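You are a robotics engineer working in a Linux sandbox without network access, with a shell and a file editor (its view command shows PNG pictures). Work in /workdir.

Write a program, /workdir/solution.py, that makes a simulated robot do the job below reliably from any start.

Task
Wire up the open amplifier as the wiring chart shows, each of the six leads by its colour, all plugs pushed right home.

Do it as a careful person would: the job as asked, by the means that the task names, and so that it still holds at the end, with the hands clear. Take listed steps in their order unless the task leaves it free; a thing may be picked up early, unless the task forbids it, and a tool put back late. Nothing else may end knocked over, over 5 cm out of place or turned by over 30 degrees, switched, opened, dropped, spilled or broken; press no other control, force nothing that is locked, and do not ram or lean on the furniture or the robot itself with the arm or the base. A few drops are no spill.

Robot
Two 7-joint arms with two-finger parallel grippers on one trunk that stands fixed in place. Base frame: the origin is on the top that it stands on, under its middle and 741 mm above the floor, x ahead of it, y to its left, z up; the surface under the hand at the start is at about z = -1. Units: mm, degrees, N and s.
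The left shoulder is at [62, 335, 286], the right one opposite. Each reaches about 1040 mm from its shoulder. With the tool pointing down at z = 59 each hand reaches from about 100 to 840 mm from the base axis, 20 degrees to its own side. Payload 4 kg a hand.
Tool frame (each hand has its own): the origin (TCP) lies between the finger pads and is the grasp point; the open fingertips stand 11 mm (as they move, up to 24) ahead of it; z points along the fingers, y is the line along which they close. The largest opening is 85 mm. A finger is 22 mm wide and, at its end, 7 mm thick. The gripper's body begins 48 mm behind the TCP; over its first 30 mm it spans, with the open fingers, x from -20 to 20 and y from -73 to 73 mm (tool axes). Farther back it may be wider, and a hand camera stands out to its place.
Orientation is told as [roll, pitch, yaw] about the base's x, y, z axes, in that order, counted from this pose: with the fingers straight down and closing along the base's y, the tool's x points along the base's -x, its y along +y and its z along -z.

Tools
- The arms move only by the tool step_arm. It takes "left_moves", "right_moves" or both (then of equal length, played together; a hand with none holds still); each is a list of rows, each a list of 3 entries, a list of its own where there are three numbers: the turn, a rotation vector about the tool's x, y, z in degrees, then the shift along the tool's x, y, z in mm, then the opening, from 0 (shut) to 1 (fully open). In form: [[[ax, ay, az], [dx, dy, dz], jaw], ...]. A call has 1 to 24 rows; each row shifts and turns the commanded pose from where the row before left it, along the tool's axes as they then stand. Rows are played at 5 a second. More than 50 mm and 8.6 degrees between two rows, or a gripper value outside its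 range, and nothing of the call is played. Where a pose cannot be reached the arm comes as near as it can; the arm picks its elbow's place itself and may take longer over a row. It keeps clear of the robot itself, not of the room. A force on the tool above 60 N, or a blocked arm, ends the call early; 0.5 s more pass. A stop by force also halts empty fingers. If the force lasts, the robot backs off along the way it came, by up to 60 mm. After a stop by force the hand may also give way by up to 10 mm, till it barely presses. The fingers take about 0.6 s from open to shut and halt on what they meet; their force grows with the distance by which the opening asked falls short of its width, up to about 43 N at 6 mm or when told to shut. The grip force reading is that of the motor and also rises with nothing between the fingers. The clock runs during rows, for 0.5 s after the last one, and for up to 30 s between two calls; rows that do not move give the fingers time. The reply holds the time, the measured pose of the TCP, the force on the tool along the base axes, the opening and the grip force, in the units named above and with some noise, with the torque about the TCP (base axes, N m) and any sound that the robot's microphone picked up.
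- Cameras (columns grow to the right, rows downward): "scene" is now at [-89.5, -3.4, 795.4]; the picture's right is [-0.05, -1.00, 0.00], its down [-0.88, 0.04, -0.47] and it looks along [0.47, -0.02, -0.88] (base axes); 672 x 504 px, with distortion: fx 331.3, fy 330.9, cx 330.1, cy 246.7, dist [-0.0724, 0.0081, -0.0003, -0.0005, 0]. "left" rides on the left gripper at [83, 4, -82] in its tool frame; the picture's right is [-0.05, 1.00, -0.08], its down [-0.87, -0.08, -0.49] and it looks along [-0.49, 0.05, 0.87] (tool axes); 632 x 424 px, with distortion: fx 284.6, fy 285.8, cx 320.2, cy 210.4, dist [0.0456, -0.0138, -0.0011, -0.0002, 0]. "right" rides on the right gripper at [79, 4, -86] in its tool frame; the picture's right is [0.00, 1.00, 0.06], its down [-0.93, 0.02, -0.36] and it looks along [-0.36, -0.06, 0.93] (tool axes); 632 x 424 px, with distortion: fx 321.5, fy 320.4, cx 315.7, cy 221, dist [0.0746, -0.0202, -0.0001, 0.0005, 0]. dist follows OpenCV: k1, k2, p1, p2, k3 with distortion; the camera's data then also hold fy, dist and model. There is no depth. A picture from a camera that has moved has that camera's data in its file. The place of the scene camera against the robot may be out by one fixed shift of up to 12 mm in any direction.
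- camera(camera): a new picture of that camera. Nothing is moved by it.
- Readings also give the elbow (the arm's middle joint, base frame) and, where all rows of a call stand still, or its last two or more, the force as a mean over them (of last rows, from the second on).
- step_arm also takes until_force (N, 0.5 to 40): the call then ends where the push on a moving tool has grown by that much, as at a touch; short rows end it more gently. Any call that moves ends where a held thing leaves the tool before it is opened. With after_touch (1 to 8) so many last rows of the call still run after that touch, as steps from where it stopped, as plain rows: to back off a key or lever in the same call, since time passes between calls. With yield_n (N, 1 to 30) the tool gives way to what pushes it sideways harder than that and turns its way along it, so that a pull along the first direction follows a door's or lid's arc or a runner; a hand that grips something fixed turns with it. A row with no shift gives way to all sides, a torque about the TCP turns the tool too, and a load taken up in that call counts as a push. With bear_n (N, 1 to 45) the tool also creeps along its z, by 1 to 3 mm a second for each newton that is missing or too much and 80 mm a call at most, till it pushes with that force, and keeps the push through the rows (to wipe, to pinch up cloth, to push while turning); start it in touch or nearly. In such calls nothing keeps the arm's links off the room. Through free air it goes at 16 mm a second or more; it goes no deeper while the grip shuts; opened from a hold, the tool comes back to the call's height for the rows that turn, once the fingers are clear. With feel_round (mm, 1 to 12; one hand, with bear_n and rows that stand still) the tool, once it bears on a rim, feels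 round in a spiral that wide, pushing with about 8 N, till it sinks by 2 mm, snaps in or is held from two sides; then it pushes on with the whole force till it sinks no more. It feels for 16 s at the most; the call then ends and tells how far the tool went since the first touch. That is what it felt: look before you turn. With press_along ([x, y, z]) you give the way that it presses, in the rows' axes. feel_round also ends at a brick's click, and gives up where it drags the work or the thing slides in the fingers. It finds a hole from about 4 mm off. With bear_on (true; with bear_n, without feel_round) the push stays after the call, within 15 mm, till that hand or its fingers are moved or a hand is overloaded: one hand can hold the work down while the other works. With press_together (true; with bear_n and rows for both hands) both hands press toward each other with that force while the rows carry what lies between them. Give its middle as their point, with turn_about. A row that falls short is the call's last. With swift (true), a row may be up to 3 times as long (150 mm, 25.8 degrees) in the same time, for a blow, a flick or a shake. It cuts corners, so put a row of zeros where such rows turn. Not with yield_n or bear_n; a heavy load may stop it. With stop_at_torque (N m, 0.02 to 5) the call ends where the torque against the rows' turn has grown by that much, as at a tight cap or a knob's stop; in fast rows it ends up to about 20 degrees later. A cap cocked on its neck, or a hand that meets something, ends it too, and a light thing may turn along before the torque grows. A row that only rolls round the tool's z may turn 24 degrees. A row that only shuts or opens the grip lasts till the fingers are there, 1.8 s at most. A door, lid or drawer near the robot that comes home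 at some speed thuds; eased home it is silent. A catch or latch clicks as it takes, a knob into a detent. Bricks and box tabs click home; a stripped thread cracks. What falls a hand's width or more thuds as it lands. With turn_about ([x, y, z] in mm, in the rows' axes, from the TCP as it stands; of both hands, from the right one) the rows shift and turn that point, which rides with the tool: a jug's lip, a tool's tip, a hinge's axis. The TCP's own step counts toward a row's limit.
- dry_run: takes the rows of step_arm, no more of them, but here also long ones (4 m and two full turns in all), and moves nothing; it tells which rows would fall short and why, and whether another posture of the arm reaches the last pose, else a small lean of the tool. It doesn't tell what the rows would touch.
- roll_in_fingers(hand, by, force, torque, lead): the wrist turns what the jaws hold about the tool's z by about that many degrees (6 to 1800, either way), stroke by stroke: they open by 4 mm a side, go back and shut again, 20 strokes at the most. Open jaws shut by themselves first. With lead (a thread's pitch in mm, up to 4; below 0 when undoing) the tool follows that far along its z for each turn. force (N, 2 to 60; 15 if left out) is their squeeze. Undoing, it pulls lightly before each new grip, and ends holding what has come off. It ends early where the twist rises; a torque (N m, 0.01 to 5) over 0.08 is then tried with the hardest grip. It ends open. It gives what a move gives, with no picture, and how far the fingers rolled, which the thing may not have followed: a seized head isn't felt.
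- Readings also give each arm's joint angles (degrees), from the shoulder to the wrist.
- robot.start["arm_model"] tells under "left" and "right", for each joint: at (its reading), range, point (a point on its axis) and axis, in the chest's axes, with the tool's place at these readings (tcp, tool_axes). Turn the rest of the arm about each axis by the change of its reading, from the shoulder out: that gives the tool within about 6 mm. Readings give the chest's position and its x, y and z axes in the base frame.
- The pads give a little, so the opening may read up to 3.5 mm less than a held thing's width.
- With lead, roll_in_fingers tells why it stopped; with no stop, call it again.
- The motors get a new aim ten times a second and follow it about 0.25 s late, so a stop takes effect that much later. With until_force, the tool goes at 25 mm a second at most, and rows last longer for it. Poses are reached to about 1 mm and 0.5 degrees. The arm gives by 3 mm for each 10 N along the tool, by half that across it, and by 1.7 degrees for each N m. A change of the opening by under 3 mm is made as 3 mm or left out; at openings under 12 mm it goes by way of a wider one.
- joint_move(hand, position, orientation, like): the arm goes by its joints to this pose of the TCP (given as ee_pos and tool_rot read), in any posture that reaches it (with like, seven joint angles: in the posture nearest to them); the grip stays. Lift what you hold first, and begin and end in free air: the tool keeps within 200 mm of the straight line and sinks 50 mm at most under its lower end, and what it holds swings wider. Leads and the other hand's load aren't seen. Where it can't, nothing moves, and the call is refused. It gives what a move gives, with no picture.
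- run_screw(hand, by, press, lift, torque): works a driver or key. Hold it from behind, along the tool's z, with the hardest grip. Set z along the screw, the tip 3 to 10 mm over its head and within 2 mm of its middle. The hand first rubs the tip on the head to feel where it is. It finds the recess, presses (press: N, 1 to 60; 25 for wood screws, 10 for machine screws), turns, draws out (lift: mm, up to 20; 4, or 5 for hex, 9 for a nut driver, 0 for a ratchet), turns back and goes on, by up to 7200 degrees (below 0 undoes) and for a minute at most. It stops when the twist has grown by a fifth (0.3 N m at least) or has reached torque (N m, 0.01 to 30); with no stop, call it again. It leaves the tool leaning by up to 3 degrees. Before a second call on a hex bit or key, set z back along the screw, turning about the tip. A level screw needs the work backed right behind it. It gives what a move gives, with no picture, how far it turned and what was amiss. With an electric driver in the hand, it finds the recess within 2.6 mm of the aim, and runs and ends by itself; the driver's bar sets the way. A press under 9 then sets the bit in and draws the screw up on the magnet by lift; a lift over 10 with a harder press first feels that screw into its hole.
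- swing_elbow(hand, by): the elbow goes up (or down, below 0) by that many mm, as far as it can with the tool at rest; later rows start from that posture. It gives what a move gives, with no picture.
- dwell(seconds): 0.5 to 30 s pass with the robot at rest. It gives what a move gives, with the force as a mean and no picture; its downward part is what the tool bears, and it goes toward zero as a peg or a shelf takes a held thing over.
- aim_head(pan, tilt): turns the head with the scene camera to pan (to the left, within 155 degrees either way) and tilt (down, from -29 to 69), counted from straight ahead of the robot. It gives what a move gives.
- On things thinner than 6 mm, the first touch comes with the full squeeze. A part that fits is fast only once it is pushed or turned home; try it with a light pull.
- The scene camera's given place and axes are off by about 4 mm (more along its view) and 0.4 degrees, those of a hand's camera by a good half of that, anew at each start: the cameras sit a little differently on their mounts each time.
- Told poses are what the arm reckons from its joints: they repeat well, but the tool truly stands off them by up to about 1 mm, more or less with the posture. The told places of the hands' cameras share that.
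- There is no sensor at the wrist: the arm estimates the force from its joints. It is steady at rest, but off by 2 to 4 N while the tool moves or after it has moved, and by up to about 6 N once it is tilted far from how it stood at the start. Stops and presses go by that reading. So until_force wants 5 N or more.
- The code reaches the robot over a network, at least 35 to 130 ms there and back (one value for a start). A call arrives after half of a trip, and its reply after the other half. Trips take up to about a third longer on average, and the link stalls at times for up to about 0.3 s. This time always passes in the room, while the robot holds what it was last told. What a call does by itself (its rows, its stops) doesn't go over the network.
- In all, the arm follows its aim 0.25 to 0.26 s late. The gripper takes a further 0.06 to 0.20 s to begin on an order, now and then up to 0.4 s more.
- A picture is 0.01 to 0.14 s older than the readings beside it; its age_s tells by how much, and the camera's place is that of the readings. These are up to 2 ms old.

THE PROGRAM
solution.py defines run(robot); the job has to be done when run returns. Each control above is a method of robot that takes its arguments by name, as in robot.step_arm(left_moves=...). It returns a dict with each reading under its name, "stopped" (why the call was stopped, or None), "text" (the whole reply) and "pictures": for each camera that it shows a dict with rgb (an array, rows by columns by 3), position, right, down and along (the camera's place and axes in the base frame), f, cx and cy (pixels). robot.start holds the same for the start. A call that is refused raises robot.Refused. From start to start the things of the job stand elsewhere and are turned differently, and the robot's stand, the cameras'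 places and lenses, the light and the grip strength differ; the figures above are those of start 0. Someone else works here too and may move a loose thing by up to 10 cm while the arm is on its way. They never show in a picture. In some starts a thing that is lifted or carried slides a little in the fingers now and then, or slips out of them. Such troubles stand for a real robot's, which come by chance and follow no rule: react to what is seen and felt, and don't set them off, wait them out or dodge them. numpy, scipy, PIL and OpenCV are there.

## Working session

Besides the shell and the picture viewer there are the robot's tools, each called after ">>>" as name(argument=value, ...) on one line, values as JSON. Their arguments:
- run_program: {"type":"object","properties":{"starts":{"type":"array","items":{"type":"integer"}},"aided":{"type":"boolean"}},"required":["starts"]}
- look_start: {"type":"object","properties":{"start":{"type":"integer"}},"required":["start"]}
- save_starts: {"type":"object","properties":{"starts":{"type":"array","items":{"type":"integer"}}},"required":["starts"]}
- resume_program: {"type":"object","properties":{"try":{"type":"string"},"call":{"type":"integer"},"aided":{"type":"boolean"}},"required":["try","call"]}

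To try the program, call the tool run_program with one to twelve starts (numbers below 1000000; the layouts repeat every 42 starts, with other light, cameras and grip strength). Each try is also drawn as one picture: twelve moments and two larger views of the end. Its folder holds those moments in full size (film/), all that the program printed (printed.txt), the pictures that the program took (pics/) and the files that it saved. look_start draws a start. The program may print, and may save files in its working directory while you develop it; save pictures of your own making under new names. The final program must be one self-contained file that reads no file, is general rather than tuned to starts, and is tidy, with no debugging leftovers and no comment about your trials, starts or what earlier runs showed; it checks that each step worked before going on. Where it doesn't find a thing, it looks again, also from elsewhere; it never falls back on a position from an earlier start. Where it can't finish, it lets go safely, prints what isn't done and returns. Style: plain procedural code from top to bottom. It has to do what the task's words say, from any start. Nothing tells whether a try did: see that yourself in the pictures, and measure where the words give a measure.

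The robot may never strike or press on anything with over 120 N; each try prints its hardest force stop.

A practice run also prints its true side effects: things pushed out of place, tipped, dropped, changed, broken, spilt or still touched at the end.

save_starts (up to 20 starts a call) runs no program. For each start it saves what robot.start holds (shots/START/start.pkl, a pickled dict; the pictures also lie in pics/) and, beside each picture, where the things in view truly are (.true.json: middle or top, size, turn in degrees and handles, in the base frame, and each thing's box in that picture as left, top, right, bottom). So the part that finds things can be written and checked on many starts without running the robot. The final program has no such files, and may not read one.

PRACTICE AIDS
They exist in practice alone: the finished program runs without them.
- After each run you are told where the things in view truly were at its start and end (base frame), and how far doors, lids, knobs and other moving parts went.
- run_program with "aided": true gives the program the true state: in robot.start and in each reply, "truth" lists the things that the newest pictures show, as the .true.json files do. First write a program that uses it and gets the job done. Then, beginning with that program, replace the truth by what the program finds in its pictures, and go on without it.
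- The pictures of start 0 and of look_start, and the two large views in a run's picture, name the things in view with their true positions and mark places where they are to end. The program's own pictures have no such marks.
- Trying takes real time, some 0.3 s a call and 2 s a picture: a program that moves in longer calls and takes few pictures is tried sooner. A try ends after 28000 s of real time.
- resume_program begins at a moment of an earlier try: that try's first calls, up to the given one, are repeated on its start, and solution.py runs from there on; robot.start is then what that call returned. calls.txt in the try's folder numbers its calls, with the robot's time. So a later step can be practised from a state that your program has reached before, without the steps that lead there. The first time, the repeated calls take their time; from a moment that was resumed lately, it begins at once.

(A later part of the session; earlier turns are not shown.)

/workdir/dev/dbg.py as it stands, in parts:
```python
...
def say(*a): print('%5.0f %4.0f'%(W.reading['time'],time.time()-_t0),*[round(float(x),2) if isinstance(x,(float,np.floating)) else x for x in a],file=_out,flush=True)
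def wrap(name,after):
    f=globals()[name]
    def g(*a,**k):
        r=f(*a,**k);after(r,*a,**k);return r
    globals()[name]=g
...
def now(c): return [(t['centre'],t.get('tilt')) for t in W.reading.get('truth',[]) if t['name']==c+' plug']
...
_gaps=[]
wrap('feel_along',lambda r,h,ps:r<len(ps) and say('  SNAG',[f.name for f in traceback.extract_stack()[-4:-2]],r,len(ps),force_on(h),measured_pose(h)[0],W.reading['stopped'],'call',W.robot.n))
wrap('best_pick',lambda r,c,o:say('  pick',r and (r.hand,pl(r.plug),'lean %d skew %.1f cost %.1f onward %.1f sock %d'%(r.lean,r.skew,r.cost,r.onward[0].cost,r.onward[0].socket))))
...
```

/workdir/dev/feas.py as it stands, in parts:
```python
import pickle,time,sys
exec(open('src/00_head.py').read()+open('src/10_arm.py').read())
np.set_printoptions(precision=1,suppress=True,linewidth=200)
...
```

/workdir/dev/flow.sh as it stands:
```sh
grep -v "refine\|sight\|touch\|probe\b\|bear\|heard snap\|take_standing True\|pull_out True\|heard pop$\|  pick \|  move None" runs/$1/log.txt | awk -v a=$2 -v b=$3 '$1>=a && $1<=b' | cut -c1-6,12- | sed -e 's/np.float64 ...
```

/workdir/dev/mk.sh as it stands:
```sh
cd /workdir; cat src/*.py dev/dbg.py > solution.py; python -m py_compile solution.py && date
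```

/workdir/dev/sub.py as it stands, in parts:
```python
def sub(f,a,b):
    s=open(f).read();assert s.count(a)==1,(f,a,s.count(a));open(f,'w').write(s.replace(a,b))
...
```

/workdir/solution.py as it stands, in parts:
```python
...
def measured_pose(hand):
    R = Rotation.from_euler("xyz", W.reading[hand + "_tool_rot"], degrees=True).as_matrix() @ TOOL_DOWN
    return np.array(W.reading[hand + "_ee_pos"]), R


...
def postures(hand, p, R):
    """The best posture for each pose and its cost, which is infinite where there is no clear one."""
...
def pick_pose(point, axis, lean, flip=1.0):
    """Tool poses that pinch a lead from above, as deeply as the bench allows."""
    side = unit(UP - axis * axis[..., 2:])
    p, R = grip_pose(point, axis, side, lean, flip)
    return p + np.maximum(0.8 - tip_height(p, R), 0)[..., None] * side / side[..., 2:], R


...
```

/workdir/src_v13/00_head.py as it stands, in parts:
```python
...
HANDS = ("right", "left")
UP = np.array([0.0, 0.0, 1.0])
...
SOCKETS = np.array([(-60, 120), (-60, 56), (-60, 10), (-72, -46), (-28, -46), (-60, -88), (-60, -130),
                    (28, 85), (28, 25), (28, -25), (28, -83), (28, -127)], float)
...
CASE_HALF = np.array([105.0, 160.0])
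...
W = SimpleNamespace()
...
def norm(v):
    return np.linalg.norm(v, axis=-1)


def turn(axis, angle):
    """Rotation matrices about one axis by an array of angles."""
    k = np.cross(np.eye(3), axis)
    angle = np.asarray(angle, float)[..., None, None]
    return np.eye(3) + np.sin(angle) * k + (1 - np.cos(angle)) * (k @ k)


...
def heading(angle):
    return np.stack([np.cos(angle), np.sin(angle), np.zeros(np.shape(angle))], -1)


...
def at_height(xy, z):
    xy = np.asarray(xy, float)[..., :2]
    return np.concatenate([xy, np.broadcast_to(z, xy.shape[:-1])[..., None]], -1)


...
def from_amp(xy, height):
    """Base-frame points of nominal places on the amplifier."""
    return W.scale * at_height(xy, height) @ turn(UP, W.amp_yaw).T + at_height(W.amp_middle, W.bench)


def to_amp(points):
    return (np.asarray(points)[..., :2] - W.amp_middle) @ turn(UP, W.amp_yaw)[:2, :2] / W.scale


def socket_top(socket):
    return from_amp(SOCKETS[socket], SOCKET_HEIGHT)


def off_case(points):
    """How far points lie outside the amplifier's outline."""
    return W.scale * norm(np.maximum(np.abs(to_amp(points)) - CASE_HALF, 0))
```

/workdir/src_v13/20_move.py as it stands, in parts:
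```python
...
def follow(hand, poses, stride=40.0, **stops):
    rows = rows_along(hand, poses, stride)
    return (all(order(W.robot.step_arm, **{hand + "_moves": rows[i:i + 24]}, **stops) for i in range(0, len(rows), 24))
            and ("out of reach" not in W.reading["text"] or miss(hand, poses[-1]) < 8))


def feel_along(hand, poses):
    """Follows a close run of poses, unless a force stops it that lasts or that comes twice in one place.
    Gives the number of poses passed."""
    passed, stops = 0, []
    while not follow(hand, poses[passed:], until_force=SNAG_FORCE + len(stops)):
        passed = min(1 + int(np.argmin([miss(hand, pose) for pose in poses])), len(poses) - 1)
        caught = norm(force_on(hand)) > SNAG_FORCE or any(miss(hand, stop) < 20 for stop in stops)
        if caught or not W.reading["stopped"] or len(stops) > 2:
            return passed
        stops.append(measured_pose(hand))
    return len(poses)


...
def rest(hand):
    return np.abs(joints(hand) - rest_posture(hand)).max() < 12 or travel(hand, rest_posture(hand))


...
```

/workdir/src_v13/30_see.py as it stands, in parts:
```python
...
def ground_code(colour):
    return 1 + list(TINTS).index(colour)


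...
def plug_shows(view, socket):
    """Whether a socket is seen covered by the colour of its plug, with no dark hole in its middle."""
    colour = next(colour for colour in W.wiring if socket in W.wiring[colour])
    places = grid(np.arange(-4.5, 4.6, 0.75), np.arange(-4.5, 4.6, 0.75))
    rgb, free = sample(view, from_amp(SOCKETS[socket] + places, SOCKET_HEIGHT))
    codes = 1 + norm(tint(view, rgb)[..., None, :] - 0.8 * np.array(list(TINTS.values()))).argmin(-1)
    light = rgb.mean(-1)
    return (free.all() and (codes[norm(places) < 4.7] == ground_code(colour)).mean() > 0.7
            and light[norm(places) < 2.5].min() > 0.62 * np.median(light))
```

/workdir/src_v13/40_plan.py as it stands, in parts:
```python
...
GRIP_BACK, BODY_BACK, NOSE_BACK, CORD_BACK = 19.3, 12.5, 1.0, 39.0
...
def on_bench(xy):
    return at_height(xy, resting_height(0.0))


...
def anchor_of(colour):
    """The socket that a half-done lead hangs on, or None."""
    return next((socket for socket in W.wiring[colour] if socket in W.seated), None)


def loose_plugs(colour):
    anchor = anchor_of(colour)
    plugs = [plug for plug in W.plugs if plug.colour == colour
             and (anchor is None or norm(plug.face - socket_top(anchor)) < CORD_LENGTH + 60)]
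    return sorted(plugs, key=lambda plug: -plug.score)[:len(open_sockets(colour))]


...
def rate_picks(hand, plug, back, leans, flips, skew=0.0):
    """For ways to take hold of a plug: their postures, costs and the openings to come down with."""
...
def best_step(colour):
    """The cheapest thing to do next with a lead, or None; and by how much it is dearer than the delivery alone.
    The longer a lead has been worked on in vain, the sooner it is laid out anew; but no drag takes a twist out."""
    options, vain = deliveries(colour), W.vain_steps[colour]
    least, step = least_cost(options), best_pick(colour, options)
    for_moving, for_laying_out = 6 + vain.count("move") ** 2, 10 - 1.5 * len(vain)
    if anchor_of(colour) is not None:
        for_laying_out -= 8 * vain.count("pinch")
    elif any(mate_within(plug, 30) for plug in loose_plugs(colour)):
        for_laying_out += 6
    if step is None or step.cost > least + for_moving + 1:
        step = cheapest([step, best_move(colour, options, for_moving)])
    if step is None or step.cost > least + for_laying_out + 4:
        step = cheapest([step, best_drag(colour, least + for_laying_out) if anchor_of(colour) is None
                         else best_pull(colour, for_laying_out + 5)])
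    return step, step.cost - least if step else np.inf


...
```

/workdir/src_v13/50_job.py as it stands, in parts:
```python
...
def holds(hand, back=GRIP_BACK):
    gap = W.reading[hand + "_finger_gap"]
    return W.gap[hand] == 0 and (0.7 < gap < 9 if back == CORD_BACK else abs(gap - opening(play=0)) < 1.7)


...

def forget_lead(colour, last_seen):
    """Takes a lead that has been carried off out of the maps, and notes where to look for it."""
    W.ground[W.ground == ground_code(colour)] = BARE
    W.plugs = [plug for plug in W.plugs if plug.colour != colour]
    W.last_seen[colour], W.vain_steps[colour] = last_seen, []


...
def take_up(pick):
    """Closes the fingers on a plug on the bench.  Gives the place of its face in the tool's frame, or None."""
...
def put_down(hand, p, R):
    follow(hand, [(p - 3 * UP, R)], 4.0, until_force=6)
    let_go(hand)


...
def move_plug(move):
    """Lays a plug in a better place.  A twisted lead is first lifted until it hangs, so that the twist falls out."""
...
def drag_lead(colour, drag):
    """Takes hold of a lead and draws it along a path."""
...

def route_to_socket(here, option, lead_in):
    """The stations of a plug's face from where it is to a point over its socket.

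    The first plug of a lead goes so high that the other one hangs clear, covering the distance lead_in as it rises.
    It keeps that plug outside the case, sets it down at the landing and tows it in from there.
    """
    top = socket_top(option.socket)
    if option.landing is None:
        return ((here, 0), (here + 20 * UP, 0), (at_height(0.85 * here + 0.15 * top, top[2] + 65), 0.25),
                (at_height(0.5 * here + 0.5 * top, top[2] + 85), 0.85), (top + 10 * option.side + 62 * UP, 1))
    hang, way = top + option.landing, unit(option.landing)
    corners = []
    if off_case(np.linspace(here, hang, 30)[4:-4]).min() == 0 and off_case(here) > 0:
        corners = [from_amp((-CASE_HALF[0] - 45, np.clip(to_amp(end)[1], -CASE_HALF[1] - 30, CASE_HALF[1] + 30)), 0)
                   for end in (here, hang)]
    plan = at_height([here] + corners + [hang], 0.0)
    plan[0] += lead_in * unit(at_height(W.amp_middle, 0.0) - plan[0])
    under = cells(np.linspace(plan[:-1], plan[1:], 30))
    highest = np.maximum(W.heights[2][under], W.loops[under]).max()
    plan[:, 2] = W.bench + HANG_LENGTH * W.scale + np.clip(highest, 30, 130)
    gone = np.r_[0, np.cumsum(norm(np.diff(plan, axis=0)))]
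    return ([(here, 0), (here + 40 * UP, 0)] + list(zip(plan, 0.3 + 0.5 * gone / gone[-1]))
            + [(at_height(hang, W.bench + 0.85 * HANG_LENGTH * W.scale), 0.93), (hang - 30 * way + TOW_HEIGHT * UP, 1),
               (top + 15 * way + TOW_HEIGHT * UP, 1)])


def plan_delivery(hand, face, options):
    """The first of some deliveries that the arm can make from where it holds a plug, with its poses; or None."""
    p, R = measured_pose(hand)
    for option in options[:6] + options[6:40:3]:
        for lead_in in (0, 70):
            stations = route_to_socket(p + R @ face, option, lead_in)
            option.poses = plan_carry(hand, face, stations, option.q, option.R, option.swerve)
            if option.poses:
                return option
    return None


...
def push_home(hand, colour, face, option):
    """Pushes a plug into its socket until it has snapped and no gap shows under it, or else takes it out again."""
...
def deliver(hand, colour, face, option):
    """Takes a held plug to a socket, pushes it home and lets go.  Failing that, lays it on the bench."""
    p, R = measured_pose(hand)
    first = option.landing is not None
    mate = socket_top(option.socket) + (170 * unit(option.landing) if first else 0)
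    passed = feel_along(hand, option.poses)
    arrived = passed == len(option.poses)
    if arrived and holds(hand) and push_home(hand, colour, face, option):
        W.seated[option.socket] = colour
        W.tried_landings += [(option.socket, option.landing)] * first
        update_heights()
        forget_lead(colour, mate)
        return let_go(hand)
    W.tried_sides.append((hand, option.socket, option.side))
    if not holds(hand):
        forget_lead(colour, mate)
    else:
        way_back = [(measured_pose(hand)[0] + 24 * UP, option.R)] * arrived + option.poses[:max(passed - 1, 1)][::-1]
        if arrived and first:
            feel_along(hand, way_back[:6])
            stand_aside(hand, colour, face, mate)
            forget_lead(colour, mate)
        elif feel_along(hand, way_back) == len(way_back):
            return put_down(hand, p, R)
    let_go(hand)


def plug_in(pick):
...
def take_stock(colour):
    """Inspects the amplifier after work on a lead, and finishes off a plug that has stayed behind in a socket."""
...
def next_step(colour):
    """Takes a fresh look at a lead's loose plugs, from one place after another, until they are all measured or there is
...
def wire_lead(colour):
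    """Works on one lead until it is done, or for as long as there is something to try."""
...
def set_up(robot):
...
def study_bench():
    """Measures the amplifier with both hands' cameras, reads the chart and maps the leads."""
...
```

```bash
cd /workdir; python - <<'E'
exec(open('dev/sub.py').read())
f='src/20_move.py'
sub(f,'''def feel_along(hand, poses):
    """Follows a close run of poses, unless a force stops it that lasts or that comes twice in one place.
    Gives the number of poses passed."""''','''def feel_along(hand, poses, patience=3):
    """Follows a close run of poses, and goes on after so many stops, unless their force lasts or comes twice in one
    place.  Gives the number of poses passed."""''')
sub(f,'len(stops) > 2:','len(stops) == patience:')
f='src/00_head.py'
sub(f,'''def off_case(points):''','''def colour_for(socket):
    return next(colour for colour in W.wiring if socket in W.wiring[colour])


def off_case(points):''')
f='src/30_see.py'
sub(f,'''    colour = next(colour for colour in W.wiring if socket in W.wiring[colour])
''','')
sub(f,'(codes[norm(places) < 4.7] == ground_code(colour)).mean()','(codes[norm(places) < 4.7] == ground_code(colour_for(socket))).mean()')
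f='src/40_plan.py'
sub(f,'for_laying_out -= 8 * vain.count("pinch")','for_laying_out -= 8 * vain.count("pinch") + 2 * vain.count("snag")')
f='src/50_job.py'
sub(f,'''def forget_lead(colour, last_seen):''','''def forget_lead(colour, last_seen, vain_steps=()):''')
sub(f,'W.vain_steps[colour] = last_seen, []','W.vain_steps[colour] = last_seen, list(vain_steps)')
s=open(f).read()
a=s.index('def route_to_socket(');b=s.index('    hang, way = top + option.landing')
s=s[:a]+'''def first_route(here, option, lead_in):
    """The stations of a lead's first plug, from where its face is to a point over its socket.

    It goes so high that the other plug hangs clear, covering the distance lead_in as it rises.
    It keeps that plug outside the case, sets it down at the landing and tows it in from there.
    """
    top = socket_top(option.socket)
'''+s[b:]
open(f,'w').write(s)
sub(f,'''def plan_delivery(hand, face, options):''','''def second_route(here, option, unhook):
    """The stations of a lead's second plug.  To unhook its cord from under the knobs or a front corner of the case,
    a plug that lies beside the case first goes round to its front."""
    top, anchor, across = socket_top(option.socket), SOCKETS[anchor_of(colour_for(option.socket))], to_amp(here)[1]
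    low = [here, here + 20 * UP]
    if unhook and anchor[0] < 0 and abs(across) > CASE_HALF[1]:
        low += [from_amp((CASE_HALF + (30, 40)) * (-1, np.sign(across)), 50),
                from_amp((-CASE_HALF[0] - 75, anchor[1]), 65)]
    return [(place, 0) for place in low] + [(at_height(0.85 * low[-1] + 0.15 * top, top[2] + 65), 0.25),
                                            (at_height(0.5 * low[-1] + 0.5 * top, top[2] + 85), 0.85),
                                            (top + 10 * option.side + 62 * UP, 1)]


def plan_delivery(hand, face, options):''')
sub(f,'''        for lead_in in (0, 70):
            stations = route_to_socket(p + R @ face, option, lead_in)
''','''        if option.landing is None:
            snagged = "snag" in W.vain_steps[colour_for(option.socket)]
            routes = [second_route(p + R @ face, option, unhook) for unhook in (snagged, False)]
        else:
            routes = [first_route(p + R @ face, option, lead_in) for lead_in in (0, 70)]
        for stations in routes:
''')
sub(f,'''    passed = feel_along(hand, option.poses)
    arrived = passed == len(option.poses)
    if arrived and holds(hand) and push_home(hand, colour, face, option):''','''    passed = feel_along(hand, option.poses, 3 if first else 0)
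    arrived = passed == len(option.poses)
    if not (arrived and holds(hand)):
        W.vain_steps[colour].append("snag")
    elif push_home(hand, colour, face, option):''')
sub(f,'''    if not holds(hand):
        forget_lead(colour, mate)''','''    if not holds(hand):
        forget_lead(colour, mate, () if first else W.vain_steps[colour])''')
sub('dev/dbg.py',"wrap('feel_along',lambda r,h,ps:","wrap('feel_along',lambda r,h,ps,*a:")
open('dev/dbg.py','a').write("wrap('plan_carry',lambda r,h,f,st,*a:len(st)==7 and st[3][1]==0 and say('  UNHOOK',bool(r)))\n")
E
cat > dev/test3.py <<'E'


# ---- test: hook a cord under the knobs or a corner
_dl=deliveries
def hook(c):
    global deliveries
    fs=min(W.wiring[c],key=lambda s:(SOCKETS[s][0],-abs(SOCKETS[s][1])));sg=np.sign(SOCKETS[fs][1]);front=heading(W.amp_yaw+np.pi+0.25*sg)
    def deliveries(c):
        r=_dl(c)
        for h in HANDS:
            for k in r[h]: k[:]=[o for o in k if o.socket==fs]
        return r
    _rl=rate_landings
    globals()['rate_landings']=lambda *a:(np.array([front*W.scale*d for d in (210,180)]+[turn(UP,-sg*0.4)@front*W.scale*200]),np.array([0,1,3.]))
    for _ in range(4):
        if anchor_of(c) is None:
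            st=next_step(c)
            if st is None: break
            W.vain_steps[c].append(st.kind)
            if st.kind=='move': move_plug(st)
            elif st.kind=='drag': drag_lead(c,st)
            else: plug_in(st);take_stock(c)
    deliveries=_dl;globals()['rate_landings']=_rl
    if anchor_of(c) is None: return
    next_step(c)
    if not loose_plugs(c): return
    plug=loose_plugs(c)[0];ax=heading(W.amp_yaw+sg*np.pi/2);y=SOCKETS[fs][1]
    pts=on_bench(from_amp(np.array([(-170,y-sg*10),(-146,y+sg*20),(-146,sg*170),(-125,sg*200),(-92,sg*208)]),0));best=None
    for h in HANDS:
        for flip in (1,-1):
            q,cost,gap=rate_picks(h,plug,BODY_BACK,np.array([0.]),np.array([flip]))
            p,R=pick_pose(pts,np.tile(ax,(5,1)),0.,flip);q2,c2=postures(h,p,R)
            tot=cost[0]+c2.sum()+np.abs(q2-q[0]).max()/20
            if np.isfinite(tot) and (best is None or tot<best[0]): best=tot,h,flip,gap[0],p,R
    if not best: return say('  NO HOOK')
    _,h,flip,gap,p,R=best
    if take_up(SimpleNamespace(hand=h,plug=plug,back=BODY_BACK,lean=0.,flip=flip,skew=0.,gap=gap)) is None: return
    follow(h,[(a+3*UP,b) for a,b in zip(p,R)],15.,until_force=9);put_down(h,at_height(measured_pose(h)[0],p[0,2]),measured_pose(h)[1])
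    forget_lead(c,p[-1]);say('  HOOKED',c,now(c))
def _run(robot):
    set_up(robot);study_bench()
    for c in ('blue','white','purple'):
        hook(c);wire_lead(c)
    for h in HANDS: rest(h)
E
cat src/*.py dev/dbg.py dev/test3.py > solution.py; python -m py_compile solution.py; awk 'length>120{print FILENAME": "FNR": "$0}' src/*.py
```

```text
(no output)
```

>>> run_program(starts=[413,400,407,417,421,415], aided=true)

```text
start 413: the program ran to its end; ended at 1168 s after 671 calls; force stops 0; side effects: none; picture: runs/044_start413/film.png
truly, at the start (base frame, mm): yellow lead middle [192.0, 359.0, 3.0]; yellow plug middle [216.0, 291.0, 6.0], turned -155.0 degrees; yellow plug middle [268.0, 322.0, 6.0], turned -124.0 degrees; red lead middle [225.0, -119.0, 4.0]; red plug middle [179.0, -57.0, 6.0], turned 40.0 degrees; red plug middle [159.0, -106.0, 6.0], turned 69.0 degrees; white lead middle [365.0, 356.0, 3.0]; white plug middle [303.0, 319.0, 6.0], turned -7.0 degrees; white plug middle [340.0, 273.0, 6.0], turned 159.0 degrees; green lead middle [331.0, -308.0, 3.0]; green plug middle [256.0, -263.0, 6.0], turned -144.0 degrees; green plug middle [309.0, -237.0, 6.0], turned -157.0 degrees; blue lead middle [425.0, 301.0, 3.0]; blue plug middle [444.0, 240.0, 6.0], turned 50.0 degrees; blue plug middle [466.0, 231.0, 6.0], turned -178.0 degrees; purple lead middle [431.0, -270.0, 3.0]
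truly, at the end (base frame, mm): yellow lead middle [192.0, 359.0, 3.0]; yellow plug middle [216.0, 291.0, 6.0], turned -155.0 degrees; yellow plug middle [268.0, 322.0, 6.0], turned -124.0 degrees; red lead middle [225.0, -119.0, 3.0]; red plug middle [179.0, -57.0, 6.0], turned 44.0 degrees; red plug middle [159.0, -106.0, 6.0], turned 62.0 degrees; white lead middle [290.0, 104.0, 66.0]; white plug middle [294.0, 91.0, 50.0], turned -33.0 degrees; green lead middle [331.0, -308.0, 3.0]; green plug middle [256.0, -263.0, 6.0], turned -144.0 degrees; green plug middle [309.0, -237.0, 6.0], turned -157.0 degrees; blue lead middle [317.0, -25.0, 112.0]; blue plug middle [296.0, -45.0, 52.0], turned -37.0 degrees; blue plug middle [378.0, -38.0, 52.0], turned -31.0 degrees; purple lead middle [323.0, -104.0, 102.0]; purple plug middle [379.0, -80.0, 52.0], turned 146.0 degrees

start 400: the program ran to its end; ended at 964 s after 508 calls; force stops 0; side effects: none; picture: runs/044_start400/film.png
truly, at the start (base frame, mm): yellow lead middle [224.0, 383.0, -6.0]; yellow plug middle [180.0, 324.0, -2.0], turned 163.0 degrees; yellow plug middle [247.0, 297.0, -2.0], turned 177.0 degrees; red lead middle [238.0, -230.0, -6.0]; red plug middle [250.0, -156.0, -2.0], turned 0.0 degrees; red plug middle [266.0, -160.0, -2.0], turned 141.0 degrees; white lead middle [339.0, 337.0, -6.0]; white plug middle [398.0, 253.0, -2.0], turned 62.0 degrees; white plug middle [391.0, 346.0, -2.0], turned 20.0 degrees; green lead middle [327.0, -280.0, -6.0]; green plug middle [339.0, -193.0, -2.0], turned 153.0 degrees; green plug middle [367.0, -224.0, -2.0], turned 162.0 degrees; blue lead middle [541.0, 402.0, -6.0]; blue plug middle [455.0, 361.0, -2.0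], turned -52.0 degrees; blue plug middle [577.0, 319.0, -2.0], turned -179.0 degrees; purple lead middle [468.0, -302.0, -6.0]
truly, at the end (base frame, mm): yellow lead middle [224.0, 383.0, -6.0]; yellow plug middle [180.0, 324.0, -2.0], turned 163.0 degrees; yellow plug middle [247.0, 297.0, -2.0], turned 177.0 degrees; red lead middle [238.0, -235.0, -6.0]; red plug middle [249.0, -161.0, -2.0], turned 104.0 degrees; red plug middle [293.0, -175.0, -2.0], turned 121.0 degrees; white lead middle [306.0, 163.0, 75.0]; white plug middle [329.0, 118.0, 43.0], turned -152.0 degrees; white plug middle [329.0, 180.0, 43.0], turned 38.0 degrees; green lead middle [327.0, -280.0, -6.0]; green plug middle [339.0, -193.0, -2.0], turned 153.0 degrees; green plug middle [367.0, -224.0, -2.0], turned 162.0 degrees; blue lead middle [355.0, -35.0, 63.0]; blue plug middle [414.0, -17.0, 45.0], turned -75.0 degrees; blue plug middle [329.0, -21.0, 45.0], turned -23.0 degrees; purple lead middle [366.0, -40.0, 73.0]

start 407: the program ran to its end; ended at 925 s after 495 calls; force stops 0; side effects: none; picture: runs/044_start407/film.png
truly, at the start (base frame, mm): yellow lead middle [212.0, 317.0, -7.0]; yellow plug middle [131.0, 275.0, -3.0], turned -9.0 degrees; yellow plug middle [244.0, 227.0, -3.0], turned 153.0 degrees; red lead middle [171.0, -248.0, -7.0]; red plug middle [148.0, -169.0, -3.0], turned 171.0 degrees; red plug middle [239.0, -189.0, -3.0], turned 110.0 degrees; white lead middle [417.0, 336.0, -7.0]; white plug middle [355.0, 299.0, -3.0], turned -63.0 degrees; white plug middle [417.0, 242.0, -3.0], turned 174.0 degrees; green lead middle [385.0, -279.0, -7.0]; green plug middle [314.0, -271.0, -3.0], turned 65.0 degrees; green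 plug middle [315.0, -220.0, -3.0], turned 71.0 degrees; blue lead middle [479.0, 320.0, -7.0]; blue plug middle [499.0, 243.0, -3.0], turned 33.0 degrees; blue plug middle [532.0, 264.0, -3.0], turned 46.0 degrees; purple lead middle [475.0, -273.0, -7.0]
truly, at the end (base frame, mm): yellow lead middle [206.0, 346.0, -7.0]; yellow plug middle [132.0, 275.0, -3.0], turned -7.0 degrees; yellow plug middle [293.0, 286.0, -3.0], turned 137.0 degrees; red lead middle [175.0, -255.0, -7.0]; red plug middle [148.0, -169.0, -3.0], turned 174.0 degrees; red plug middle [262.0, -216.0, -3.0], turned -61.0 degrees; white lead middle [300.0, 147.0, 99.0]; white plug middle [309.0, 87.0, 46.0], turned -168.0 degrees; white plug middle [314.0, 155.0, 46.0], turned -32.0 degrees; green lead middle [385.0, -279.0, -7.0]; green plug middle [314.0, -271.0, -3.0], turned 66.0 degrees; green plug middle [316.0, -219.0, -3.0], turned 73.0 degrees; blue lead middle [324.0, -42.0, 92.0]; blue plug middle [392.0, -66.0, 49.0], turned -87.0 degrees; blue plug middle [299.0, -65.0, 49.0], turned 0.0 degrees; purple lead middle [325.0, -124.0, 71.0]

start 417: the program ran to its end; ended at 2331 s after 1294 calls; force stops 0; side effects: wa amp was pushed out of place; picture: runs/044_start417/film.png
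truly, at the start (base frame, mm): yellow lead middle [157.0, 213.0, -2.0]; yellow plug middle [109.0, 143.0, 2.0], turned -8.0 degrees; yellow plug middle [205.0, 140.0, 2.0], turned -169.0 degrees; red lead middle [196.0, -273.0, -2.0]; red plug middle [146.0, -216.0, 2.0], turned 5.0 degrees; red plug middle [223.0, -189.0, 2.0], turned 6.0 degrees; white lead middle [295.0, 377.0, -2.0]; white plug middle [286.0, 287.0, 2.0], turned 28.0 degrees; white plug middle [350.0, 336.0, 2.0], turned -12.0 degrees; green lead middle [341.0, -217.0, -2.0]; green plug middle [277.0, -188.0, 2.0], turned 30.0 degrees; green plug middle [315.0, -129.0, 2.0], turned 40.0 degrees; blue lead middle [425.0, 317.0, -2.0]; blue plug middle [398.0, 237.0, 2.0], turned -165.0 degrees; blue plug middle [501.0, 265.0, 2.0], turned -147.0 degrees; purple lead middle [417.0, -257.0, -2.0]
truly, at the end (base frame, mm): yellow lead middle [175.0, 199.0, -2.0]; yellow plug middle [151.0, 125.0, 2.0], turned 6.0 degrees; red lead middle [196.0, -273.0, -2.0]; red plug middle [146.0, -216.0, 2.0], turned 5.0 degrees; red plug middle [223.0, -189.0, 2.0], turned 6.0 degrees; white lead middle [252.0, 302.0, 92.0]; white plug middle [238.0, 267.0, 52.0], turned -81.0 degrees; white plug middle [240.0, 326.0, 53.0], turned -29.0 degrees; green lead middle [342.0, -217.0, -2.0]; green plug middle [277.0, -188.0, 2.0], turned 29.0 degrees; green plug middle [320.0, -128.0, 2.0], turned 45.0 degrees; blue lead middle [270.0, 136.0, 81.0]; blue plug middle [316.0, 137.0, 50.0], turned 105.0 degrees; blue plug middle [234.0, 134.0, 54.0], turned 35.0 degrees; purple lead middle [270.0, 105.0, 64.0]; purple plug middle [315.0, 95.0, 50.0], turned -178.0 degrees

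start 421: the program ran to its end; ended at 1031 s after 543 calls; force stops 0; side effects: none; picture: runs/044_start421/film.png
truly, at the start (base frame, mm): yellow lead middle [149.0, 197.0, -1.0]; yellow plug middle [151.0, 111.0, 3.0], turned 69.0 degrees; yellow plug middle [245.0, 175.0, 3.0], turned -120.0 degrees; red lead middle [255.0, -382.0, -1.0]; red plug middle [215.0, -304.0, 3.0], turned 3.0 degrees; red plug middle [278.0, -315.0, 3.0], turned -163.0 degrees; white lead middle [366.0, 278.0, -1.0]; white plug middle [370.0, 200.0, 3.0], turned 27.0 degrees; white plug middle [440.0, 222.0, 3.0], turned -139.0 degrees; green lead middle [383.0, -305.0, -1.0]; green plug middle [312.0, -285.0, 3.0], turned -158.0 degrees; green plug middle [323.0, -240.0, 3.0], turned 60.0 degrees; blue lead middle [543.0, 324.0, -1.0]; blue plug middle [476.0, 262.0, 3.0], turned -36.0 degrees; blue plug middle [581.0, 246.0, 3.0], turned -168.0 degrees; purple lead middle [497.0, -329.0, -1.0]
truly, at the end (base frame, mm): yellow lead middle [203.0, 247.0, -1.0]; yellow plug middle [214.0, 180.0, 3.0], turned -121.0 degrees; yellow plug middle [298.0, 215.0, 3.0], turned -132.0 degrees; red lead middle [255.0, -382.0, -1.0]; red plug middle [215.0, -304.0, 3.0], turned 3.0 degrees; red plug middle [278.0, -315.0, 3.0], turned -163.0 degrees; white lead middle [294.0, 87.0, 116.0]; white plug middle [304.0, 42.0, 53.0], turned 167.0 degrees; white plug middle [303.0, 111.0, 53.0], turned -36.0 degrees; green lead middle [383.0, -305.0, -1.0]; green plug middle [312.0, -285.0, 3.0], turned -158.0 degrees; green plug middle [323.0, -240.0, 3.0], turned 60.0 degrees; blue lead middle [337.0, -126.0, 110.0]; blue plug middle [402.0, -106.0, 56.0],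 turned -121.0 degrees; blue plug middle [308.0, -113.0, 56.0], turned 34.0 degrees; purple lead middle [332.0, -151.0, 112.0]

start 415: the program ran to its end; ended at 1198 s after 638 calls; force stops 0; side effects: none; picture: runs/044_start415/film.png
truly, at the start (base frame, mm): yellow lead middle [135.0, 239.0, 0.0]; yellow plug middle [178.0, 167.0, 3.0], turned 43.0 degrees; yellow plug middle [216.0, 243.0, 3.0], turned -103.0 degrees; red lead middle [122.0, -170.0, 0.0]; red plug middle [75.0, -118.0, 3.0], turned 8.0 degrees; red plug middle [135.0, -80.0, 3.0], turned 13.0 degrees; white lead middle [269.0, 292.0, 0.0]; white plug middle [240.0, 201.0, 3.0], turned -2.0 degrees; white plug middle [293.0, 232.0, 3.0], turned 172.0 degrees; green lead middle [311.0, -292.0, 1.0]; green plug middle [362.0, -238.0, 3.0], turned 162.0 degrees; green plug middle [327.0, -222.0, 3.0], turned -36.0 degrees; blue lead middle [437.0, 289.0, 0.0]; blue plug middle [365.0, 256.0, 3.0], turned -39.0 degrees; blue plug middle [446.0, 203.0, 3.0], turned -174.0 degrees; purple lead middle [412.0, -350.0, 0.0]
truly, at the end (base frame, mm): yellow lead middle [135.0, 239.0, 0.0]; yellow plug middle [178.0, 167.0, 3.0], turned 43.0 degrees; yellow plug middle [216.0, 243.0, 3.0], turned -103.0 degrees; red lead middle [126.0, -169.0, 0.0]; red plug middle [82.0, -116.0, 3.0], turned 3.0 degrees; red plug middle [135.0, -81.0, 3.0], turned 56.0 degrees; white lead middle [276.0, 32.0, 67.0]; white plug middle [290.0, 19.0, 49.0], turned -54.0 degrees; green lead middle [311.0, -292.0, 1.0]; green plug middle [362.0, -238.0, 3.0], turned 162.0 degrees; green plug middle [327.0, -222.0, 3.0], turned -36.0 degrees; blue lead middle [310.0, -138.0, 76.0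]; blue plug middle [277.0, -121.0, 51.0], turned -7.0 degrees; blue plug middle [363.0, -124.0, 51.0], turned 78.0 degrees; purple lead middle [302.0, -183.0, 100.0]; purple plug middle [359.0, -166.0, 51.0], turned 137.0 degrees
```

```bash
cd /workdir; for d in runs/044_*; do echo $d; grep -E "HOOK|SNAG|AMP MOVED|PUSH|STOP|INSPECT|find .* (pull|move|drag)" $d/log.txt | cut -c1-6,12-110 | sed 's/  */ /g; s/probes.*//' | head -70; done
```

```text
runs/044_start400
 194 PUSH 5 True left 
 245 HOOKED blue [([293.0, -136.0, -2.0], 90), ([329.0, -21.0, 45.0], 0)]
 253 find blue move #24 ['[ 293. -135. -3.] h-79 t0 s1.80'] [([293.0, -136.0, -2.0], 90), ([329.0, -21
 352 STOP step_arm stopped in row 1 (right hand): the held thing left the tool; the commanded pose is 
 355 PUSH 10 True right 
 473 PUSH 0 True left 
 537 HOOKED white [([295.0, 269.0, -2.0], 90), ([329.0, 180.0, 43.0], 0)]
 549 find white move #44 ['[295. 267. -3.] h83 t0 s1.70'] [([295.0, 269.0, -2.0], 90), ([329.0, 180.0, 
 633 STOP step_arm stopped in row 1 (right hand): the held thing left the tool; the commanded pose is 
 647 PUSH 1 True right 
 670 find purple move #55 ['[ 450. -228. -3.] h108 t0 s1.80', '[ 471. -240. -3.] h67 t0 s1.69'] []
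 833 PUSH 6 True left 
 859 NO HOOK
 932 STOP step_arm stopped in row 1 (right hand): the held thing left the tool; the commanded pose is 
 946 PUSH 11 True right 
runs/044_start407
 201 PUSH 5 True left 
 217 NO HOOK
 291 PUSH 10 True right 
 416 PUSH 0 True left 
 472 HOOKED white [([281.0, 256.0, -3.0], 90), ([314.0, 155.0, 46.0], 0)]
 487 find white move #42 ['[280. 253. -2.] h74 t0 s1.71'] [([281.0, 256.0, -3.0], 90), ([314.0, 155.0, 
 590 PUSH 1 True left 
 713 PUSH 6 True right 
 781 HOOKED purple []
 792 find purple move #64 ['[ 252. -190. -2.] h-83 t0 s1.80'] []
 906 PUSH 11 True right 
runs/044_start413
 207 PUSH 5 True right 
 231 NO HOOK
 304 PUSH 10 True right 
 421 PUSH 0 True left 
 482 HOOKED white [([263.0, 233.0, 6.0], 90), ([296.0, 153.0, 50.0], 1)]
 494 find white move #44 ['[261. 230. 6.] h60 t0 s1.62'] [([263.0, 233.0, 6.0], 90), ([296.0, 153.0, 5
 622 PUSH 1 False right 
 734 PUSH 1 False right 
 844 PUSH 1 True right 
 963 PUSH 6 True right 
 989 find purple move #74 ['[138. -29. 6.] h101 t0 s1.80'] []
 989 NO HOOK
 1018 find purple move #76 ['[139. -29. 6.] h101 t0 s1.79'] []
 1150 PUSH 11 True right 
runs/044_start415
 193 STOP step_arm stopped in row 1 (left hand): the held thing left the tool; the commanded pose is n
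 209 PUSH 5 True left 
 234 NO HOOK
 329 PUSH 10 False right 
 372 find blue pull #32 ['[200. -65. 4.] h132 t0 s1.80'] [([277.0, -121.0, 51.0], 0), ([200.0, -64.0, 
 464 PUSH 5 True right 
 487 find blue move #39 ['[ 199. -225. 4.] h-156 t0 s1.79'] [([277.0, -121.0, 51.0], 1), ([198.0, -22
 623 PUSH 10 True right 
 756 PUSH 0 True left 
 781 NO HOOK
 866 PUSH 1 True right 
 985 PUSH 6 True right 
 1015 find purple move #75 ['[ 72. -121. 7.] h164 t14 s1.79'] []
 1015 NO HOOK
 1033 find purple move #78 ['[ 72. -122. 7.] h165 t14 s1.80'] []
 1181 PUSH 11 True right 
runs/044_start417
 208 PUSH 5 True left 
 238 find blue move #21 ['[219. -31. 2.] h134 t0 s1.60'] [([219.0, -31.0, 2.0], 90), ([315.0, -24.0, 4
 274 HOOKED blue [([288.0, -136.0, 3.0], 100), ([315.0, -24.0, 47.0], 0)]
 375 find blue pull #33 ['[ 345. -100. 8.] h-137 t40 s1.69'] [([345.0, -100.0, 5.0], 67), ([315.0, -2
 459 PUSH 5 True right 
 479 find blue move #40 ['[245. -97. 2.] h-146 t0 s1.74'] [([244.0, -98.0, 2.0], 90), ([315.0, -23.0, 
 522 SNAG ['move_plug', 'lay_down'] 7 8 [1.7 2.3 2.6] [ 215.2 -125.2 36.5] stopped in row 1 (left ha
 541 find blue move #43 ['[ 241. -104. 2.] h-138 t0 s1.69'] [([241.0, -105.0, 2.0], 90), ([314.0, -24
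 565 SNAG ['move_plug', 'lay_down'] 11 12 [3.2 4. 4.2] [192.8 -83.6 37.3] stopped in row 1 (left han
 662 PUSH 10 True right 
 780 PUSH 0 True left 
 799 NO HOOK
 888 PUSH 1 False right 
 977 SNAG ['g', 'press_shoulder'] 0 1 [ 1.7 1.5 -4.8] [310.8 105.9 87.2] stopped in row 1 (right han
 984 PUSH 1 False right 
 1018 find white pull #75 ['[133. 174. 2.] h130 t0 s1.79'] [([131.0, 176.0, 7.0], 90), ([299.0, 168.0, 
 1044 AMP MOVED [ 4. -2. 11.] step_arm ['_run', 'wire_lead', 'unplug', 'pull_out', 'follow'] call 545
 1046 AMP MOVED [ -4. 3. -10.] step_arm ['_run', 'wire_lead', 'unplug', 'pull_out', 'follow'] call 54
 1048 AMP MOVED [ 1. 0. 13.] step_arm ['_run', 'wire_lead', 'unplug', 'pull_out', 'follow'] call 548
 1049 AMP MOVED [ -4. 4. -13.] step_arm ['_run', 'wire_lead', 'unplug', 'pull_out', 'follow'] call 55
 1052 AMP MOVED [ 5. -5. 16.] step_arm ['_run', 'wire_lead', 'unplug', 'pull_out', 'follow'] call 551
 1053 AMP MOVED [ -4. 3. -16.] step_arm ['_run', 'wire_lead', 'unplug', 'pull_out', 'follow'] call 55
 1066 INSPECT #80 set() [-2.5 3.2]
 1074 find white pull #82 ['[164. 168. 3.] h120 t4 s1.75'] [([164.0, 169.0, 3.0], 84), ([297.0, 171.0, 
 1089 AMP MOVED [2. 0. 9.] step_arm ['_run', 'wire_lead', 'unplug', 'pull_out', 'follow'] call 573
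 1091 AMP MOVED [-3. 2. -8.] step_arm ['_run', 'wire_lead', 'unplug', 'pull_out', 'follow'] call 575
 1093 AMP MOVED [ 3. -3. 11.] step_arm ['_run', 'wire_lead', 'unplug', 'pull_out', 'follow'] call 576
 1094 AMP MOVED [ -5. 4. -12.] step_arm ['_run', 'wire_lead', 'unplug', 'pull_out', 'follow'] call 57
 1097 AMP MOVED [ 5. -4. 14.] step_arm ['_run', 'wire_lead', 'unplug', 'pull_out', 'follow'] call 579
 1098 AMP MOVED [ -5. 4. -14.] step_arm ['_run', 'wire_lead', 'unplug', 'pull_out', 'follow'] call 58
 1112 INSPECT #87 set() [-3.4 3.3]
 1127 find white pull #90 ['[167. 162. 2.] h115 t0 s1.78'] [([167.0, 164.0, 2.0], 90), ([292.0, 173.0, 
 1153 AMP MOVED [ 4. -3. 10.] step_arm ['_run', 'wire_lead', 'unplug', 'pull_out', 'follow'] call 606
 1155 AMP MOVED [-3. 3. -9.] step_arm ['_run', 'wire_lead', 'unplug', 'pull_out', 'follow'] call 608
 1157 AMP MOVED [ 1. 0. 13.] step_arm ['_run', 'wire_lead', 'unplug', 'pull_out', 'follow'] call 609
 1158 AMP MOVED [ -5. 5. -13.] step_arm ['_run', 'wire_lead', 'unplug', 'pull_out', 'follow'] call 61
 1161 AMP MOVED [ 6. -6. 17.] step_arm ['_run', 'wire_lead', 'unplug', 'pull_out', 'follow'] call 612
 1161 AMP MOVED [ -5. 6. -16.] step_arm ['_run', 'wire_lead', 'unplug', 'pull_out', 'follow'] call 61
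 1175 INSPECT #95 set() [-2.9 4.6]
 1206 find white pull #97 ['[163. 167. 2.] h117 t0 s1.75'] [([162.0, 169.0, 2.0], 86), ([289.0, 178.0, 
 1237 AMP MOVED [ 2. -3. 7.] step_arm ['_run', 'wire_lead', 'unplug', 'pull_out', 'follow'] call 637
 1240 AMP MOVED [-3. 3. -8.] step_arm ['_run', 'wire_lead', 'unplug', 'pull_out', 'follow'] call 639
 1242 AMP MOVED [ 2. -1. 11.] step_arm ['_run', 'wire_lead', 'unplug', 'pull_out', 'follow'] call 640
 1243 AMP MOVED [ -4. 5. -13.] step_arm ['_run', 'wire_lead', 'unplug', 'pull_out', 'follow'] call 64
 1333 AMP MOVED [ 3. -4. 10.] step_arm ['deliver', 'push_home', 'push_home', 'pull_out', 'follow'] call
 1335 PUSH 0 False right 
 1335 AMP MOVED [ -4. 147. 1.] step_arm ['wire_lead', 'unplug', 'deliver', 'feel_along', 'follow'] ca
 1343 AMP MOVED [9. 4. 1.] step_arm ['deliver', 'stand_aside', 'feel_along', 'follow'] call 712
 1346 SNAG ['g', 'stand_aside'] 2 6 [ 0.9 1.6 -14.4] [257.9 321. 109. ] stopped in row 3 (right han
 1346 AMP MOVED [-5. 7. -9.] step_arm ['run', '_run', 'wire_lead', 'unplug', 'deliver', 'let_go', 'set
 1360 INSPECT #104 set() [-66.5 150.6]
 1396 AMP MOVED [-2. 1. 3.] step_arm ['press_shoulder', 'touch_down', 'shift', 'follow'] call 740
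 1419 AMP MOVED [ 3. -1. -1.] step_arm ['ease_off', 'bear_on', 'shift', 'follow'] call 768
 1434 INSPECT #110 set() [ 1.4 -0.5]
 1449 find white pull #113 ['[180. 279. 8.] h106 t47 s1.78'] [([180.0, 280.0, 10.0], 48), ([244.0, 338.
 1464 STOP step_arm stopped in row 5 (left hand): the held thing left the tool; the commanded pose is n
 1466 AMP MOVED [ 0. -4. 1.] step_arm ['_run', 'wire_lead', 'unplug', 'pull_out', 'follow'] call 792
 1468 AMP MOVED [-1. 4. 0.] step_arm ['_run', 'wire_lead', 'unplug', 'pull_out', 'follow'] call 794
 1470 AMP MOVED [ 1. -3. -1.] step_arm ['_run', 'wire_lead', 'unplug', 'pull_out', 'follow'] call 795
 1475 AMP MOVED [-1. 3. 1.] step_arm ['_run', 'wire_lead', 'unplug', 'pull_out', 'follow'] call 800
 1477 AMP MOVED [ 2. -1. -3.] step_arm ['<module>', 'run', '_run', 'wire_lead', 'unplug', 'let_go', 'se
 1550 AMP MOVED [-1. 1. 3.] step_arm ['feel_for_hole', 'touch_down', 'shift', 'follow'] call 836
 1551 AMP MOVED [ 1. -1. -3.] step_arm ['push_home', 'push_home', 'feel_for_hole', 'shift', 'follow'] c
 1556 AMP MOVED [-1. 1. 3.] step_arm ['bear_down', 'bear_on', 'shift', 'follow'] call 844
 1566 AMP MOVED [ 3. -2. -3.] step_arm ['plug_in', 'deliver', 'push_home', 'push_home', 'press_shoulder
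 1576 AMP MOVED [-2. 2. 3.] step_arm ['bear_down', 'bear_on', 'shift', 'follow'] call 864
 1589 AMP MOVED [ 1. -3. 2.] step_arm ['ease_off', 'bear_on', 'shift', 'follow'] call 881
 1592 AMP MOVED [ 3. -2. -5.] step_arm ['_run', 'wire_lead', 'plug_in', 'deliver', 'push_home', 'push_h
 1594 PUSH 1 True right 
 1607 INSPECT #128 set() [ 1.4 -5.4]
runs/044_start421
 228 PUSH 5 True left 
 277 HOOKED blue [([272.0, -244.0, 3.0], 90), ([307.0, -113.0, 56.0], 2)]
 283 find blue move #25 ['[ 272. -242. 4.] h-78 t0 s1.80'] [([272.0, -244.0, 3.0], 90), ([307.0, -113
 400 PUSH 10 True right 
 535 PUSH 0 True right 
 553 find white move #43 ['[149. 80. 4.] h-145 t0 s1.75'] [([148.0, 77.0, 3.0], 90), ([303.0, 111.0, 
 584 HOOKED white [([264.0, 210.0, 4.0], 93), ([303.0, 111.0, 54.0], 1)]
 595 find white move #46 ['[264. 207. 4.] h79 t0 s1.77'] [([264.0, 210.0, 4.0], 93), ([303.0, 111.0, 5
 702 PUSH 1 True left 
 818 PUSH 6 True right 
 884 HOOKED purple []
 897 find purple move #66 ['[ 274. -244. 4.] h-76 t0 s1.80'] []
 1012 PUSH 11 True right 
```

```bash
cd /workdir && sh dev/flow.sh 044_start417 1240 1360 200 | head -120
```

```text
 1240 AMP MOVED [-3 3 -8] step_arm ['_run','wire_lead','unplug','pull_out','follow'] call 639
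 1242 AMP MOVED [ 2 -1 11] step_arm ['_run','wire_lead','unplug','pull_out','follow'] call 640
 1243 AMP MOVED [ -4 5 -13] step_arm ['_run','wire_lead','unplug','pull_out','follow'] call 642
 1329 finish False False | -10.5,22.4,10,3 -10.5,22.4,3,3
 1333 AMP MOVED [ 3 -4 10] step_arm ['deliver','push_home','push_home','pull_out','follow'] call 709
 1335 PUSH 0 False right probes 1 shoulder 1 lean 55 tip 9.1 call 709
 1335 AMP MOVED [ -4 147 1] step_arm ['wire_lead','unplug','deliver','feel_along','follow'] call 710
 1343 felt [[0.9,1.6,-14.4]]
 1343 AMP MOVED [9 4 1] step_arm ['deliver','stand_aside','feel_along','follow'] call 712
 1346 SNAG ['g','stand_aside'] 2 6 [ 0.9 1.6 -14.4] [257.9 321 109 ] stopped in row 3 (right hand): the force on the tool changed by as much as was asked; the commanded pose now lies on the row's line
 1346 STAND ASIDE [257.9 321 109 ]
 1346 AMP MOVED [-5 7 -9] step_arm ['run','_run','wire_lead','unplug','deliver','let_go','set_gap'] call 713
 1360 INSPECT #104 set() [-66.5 150.6]
```

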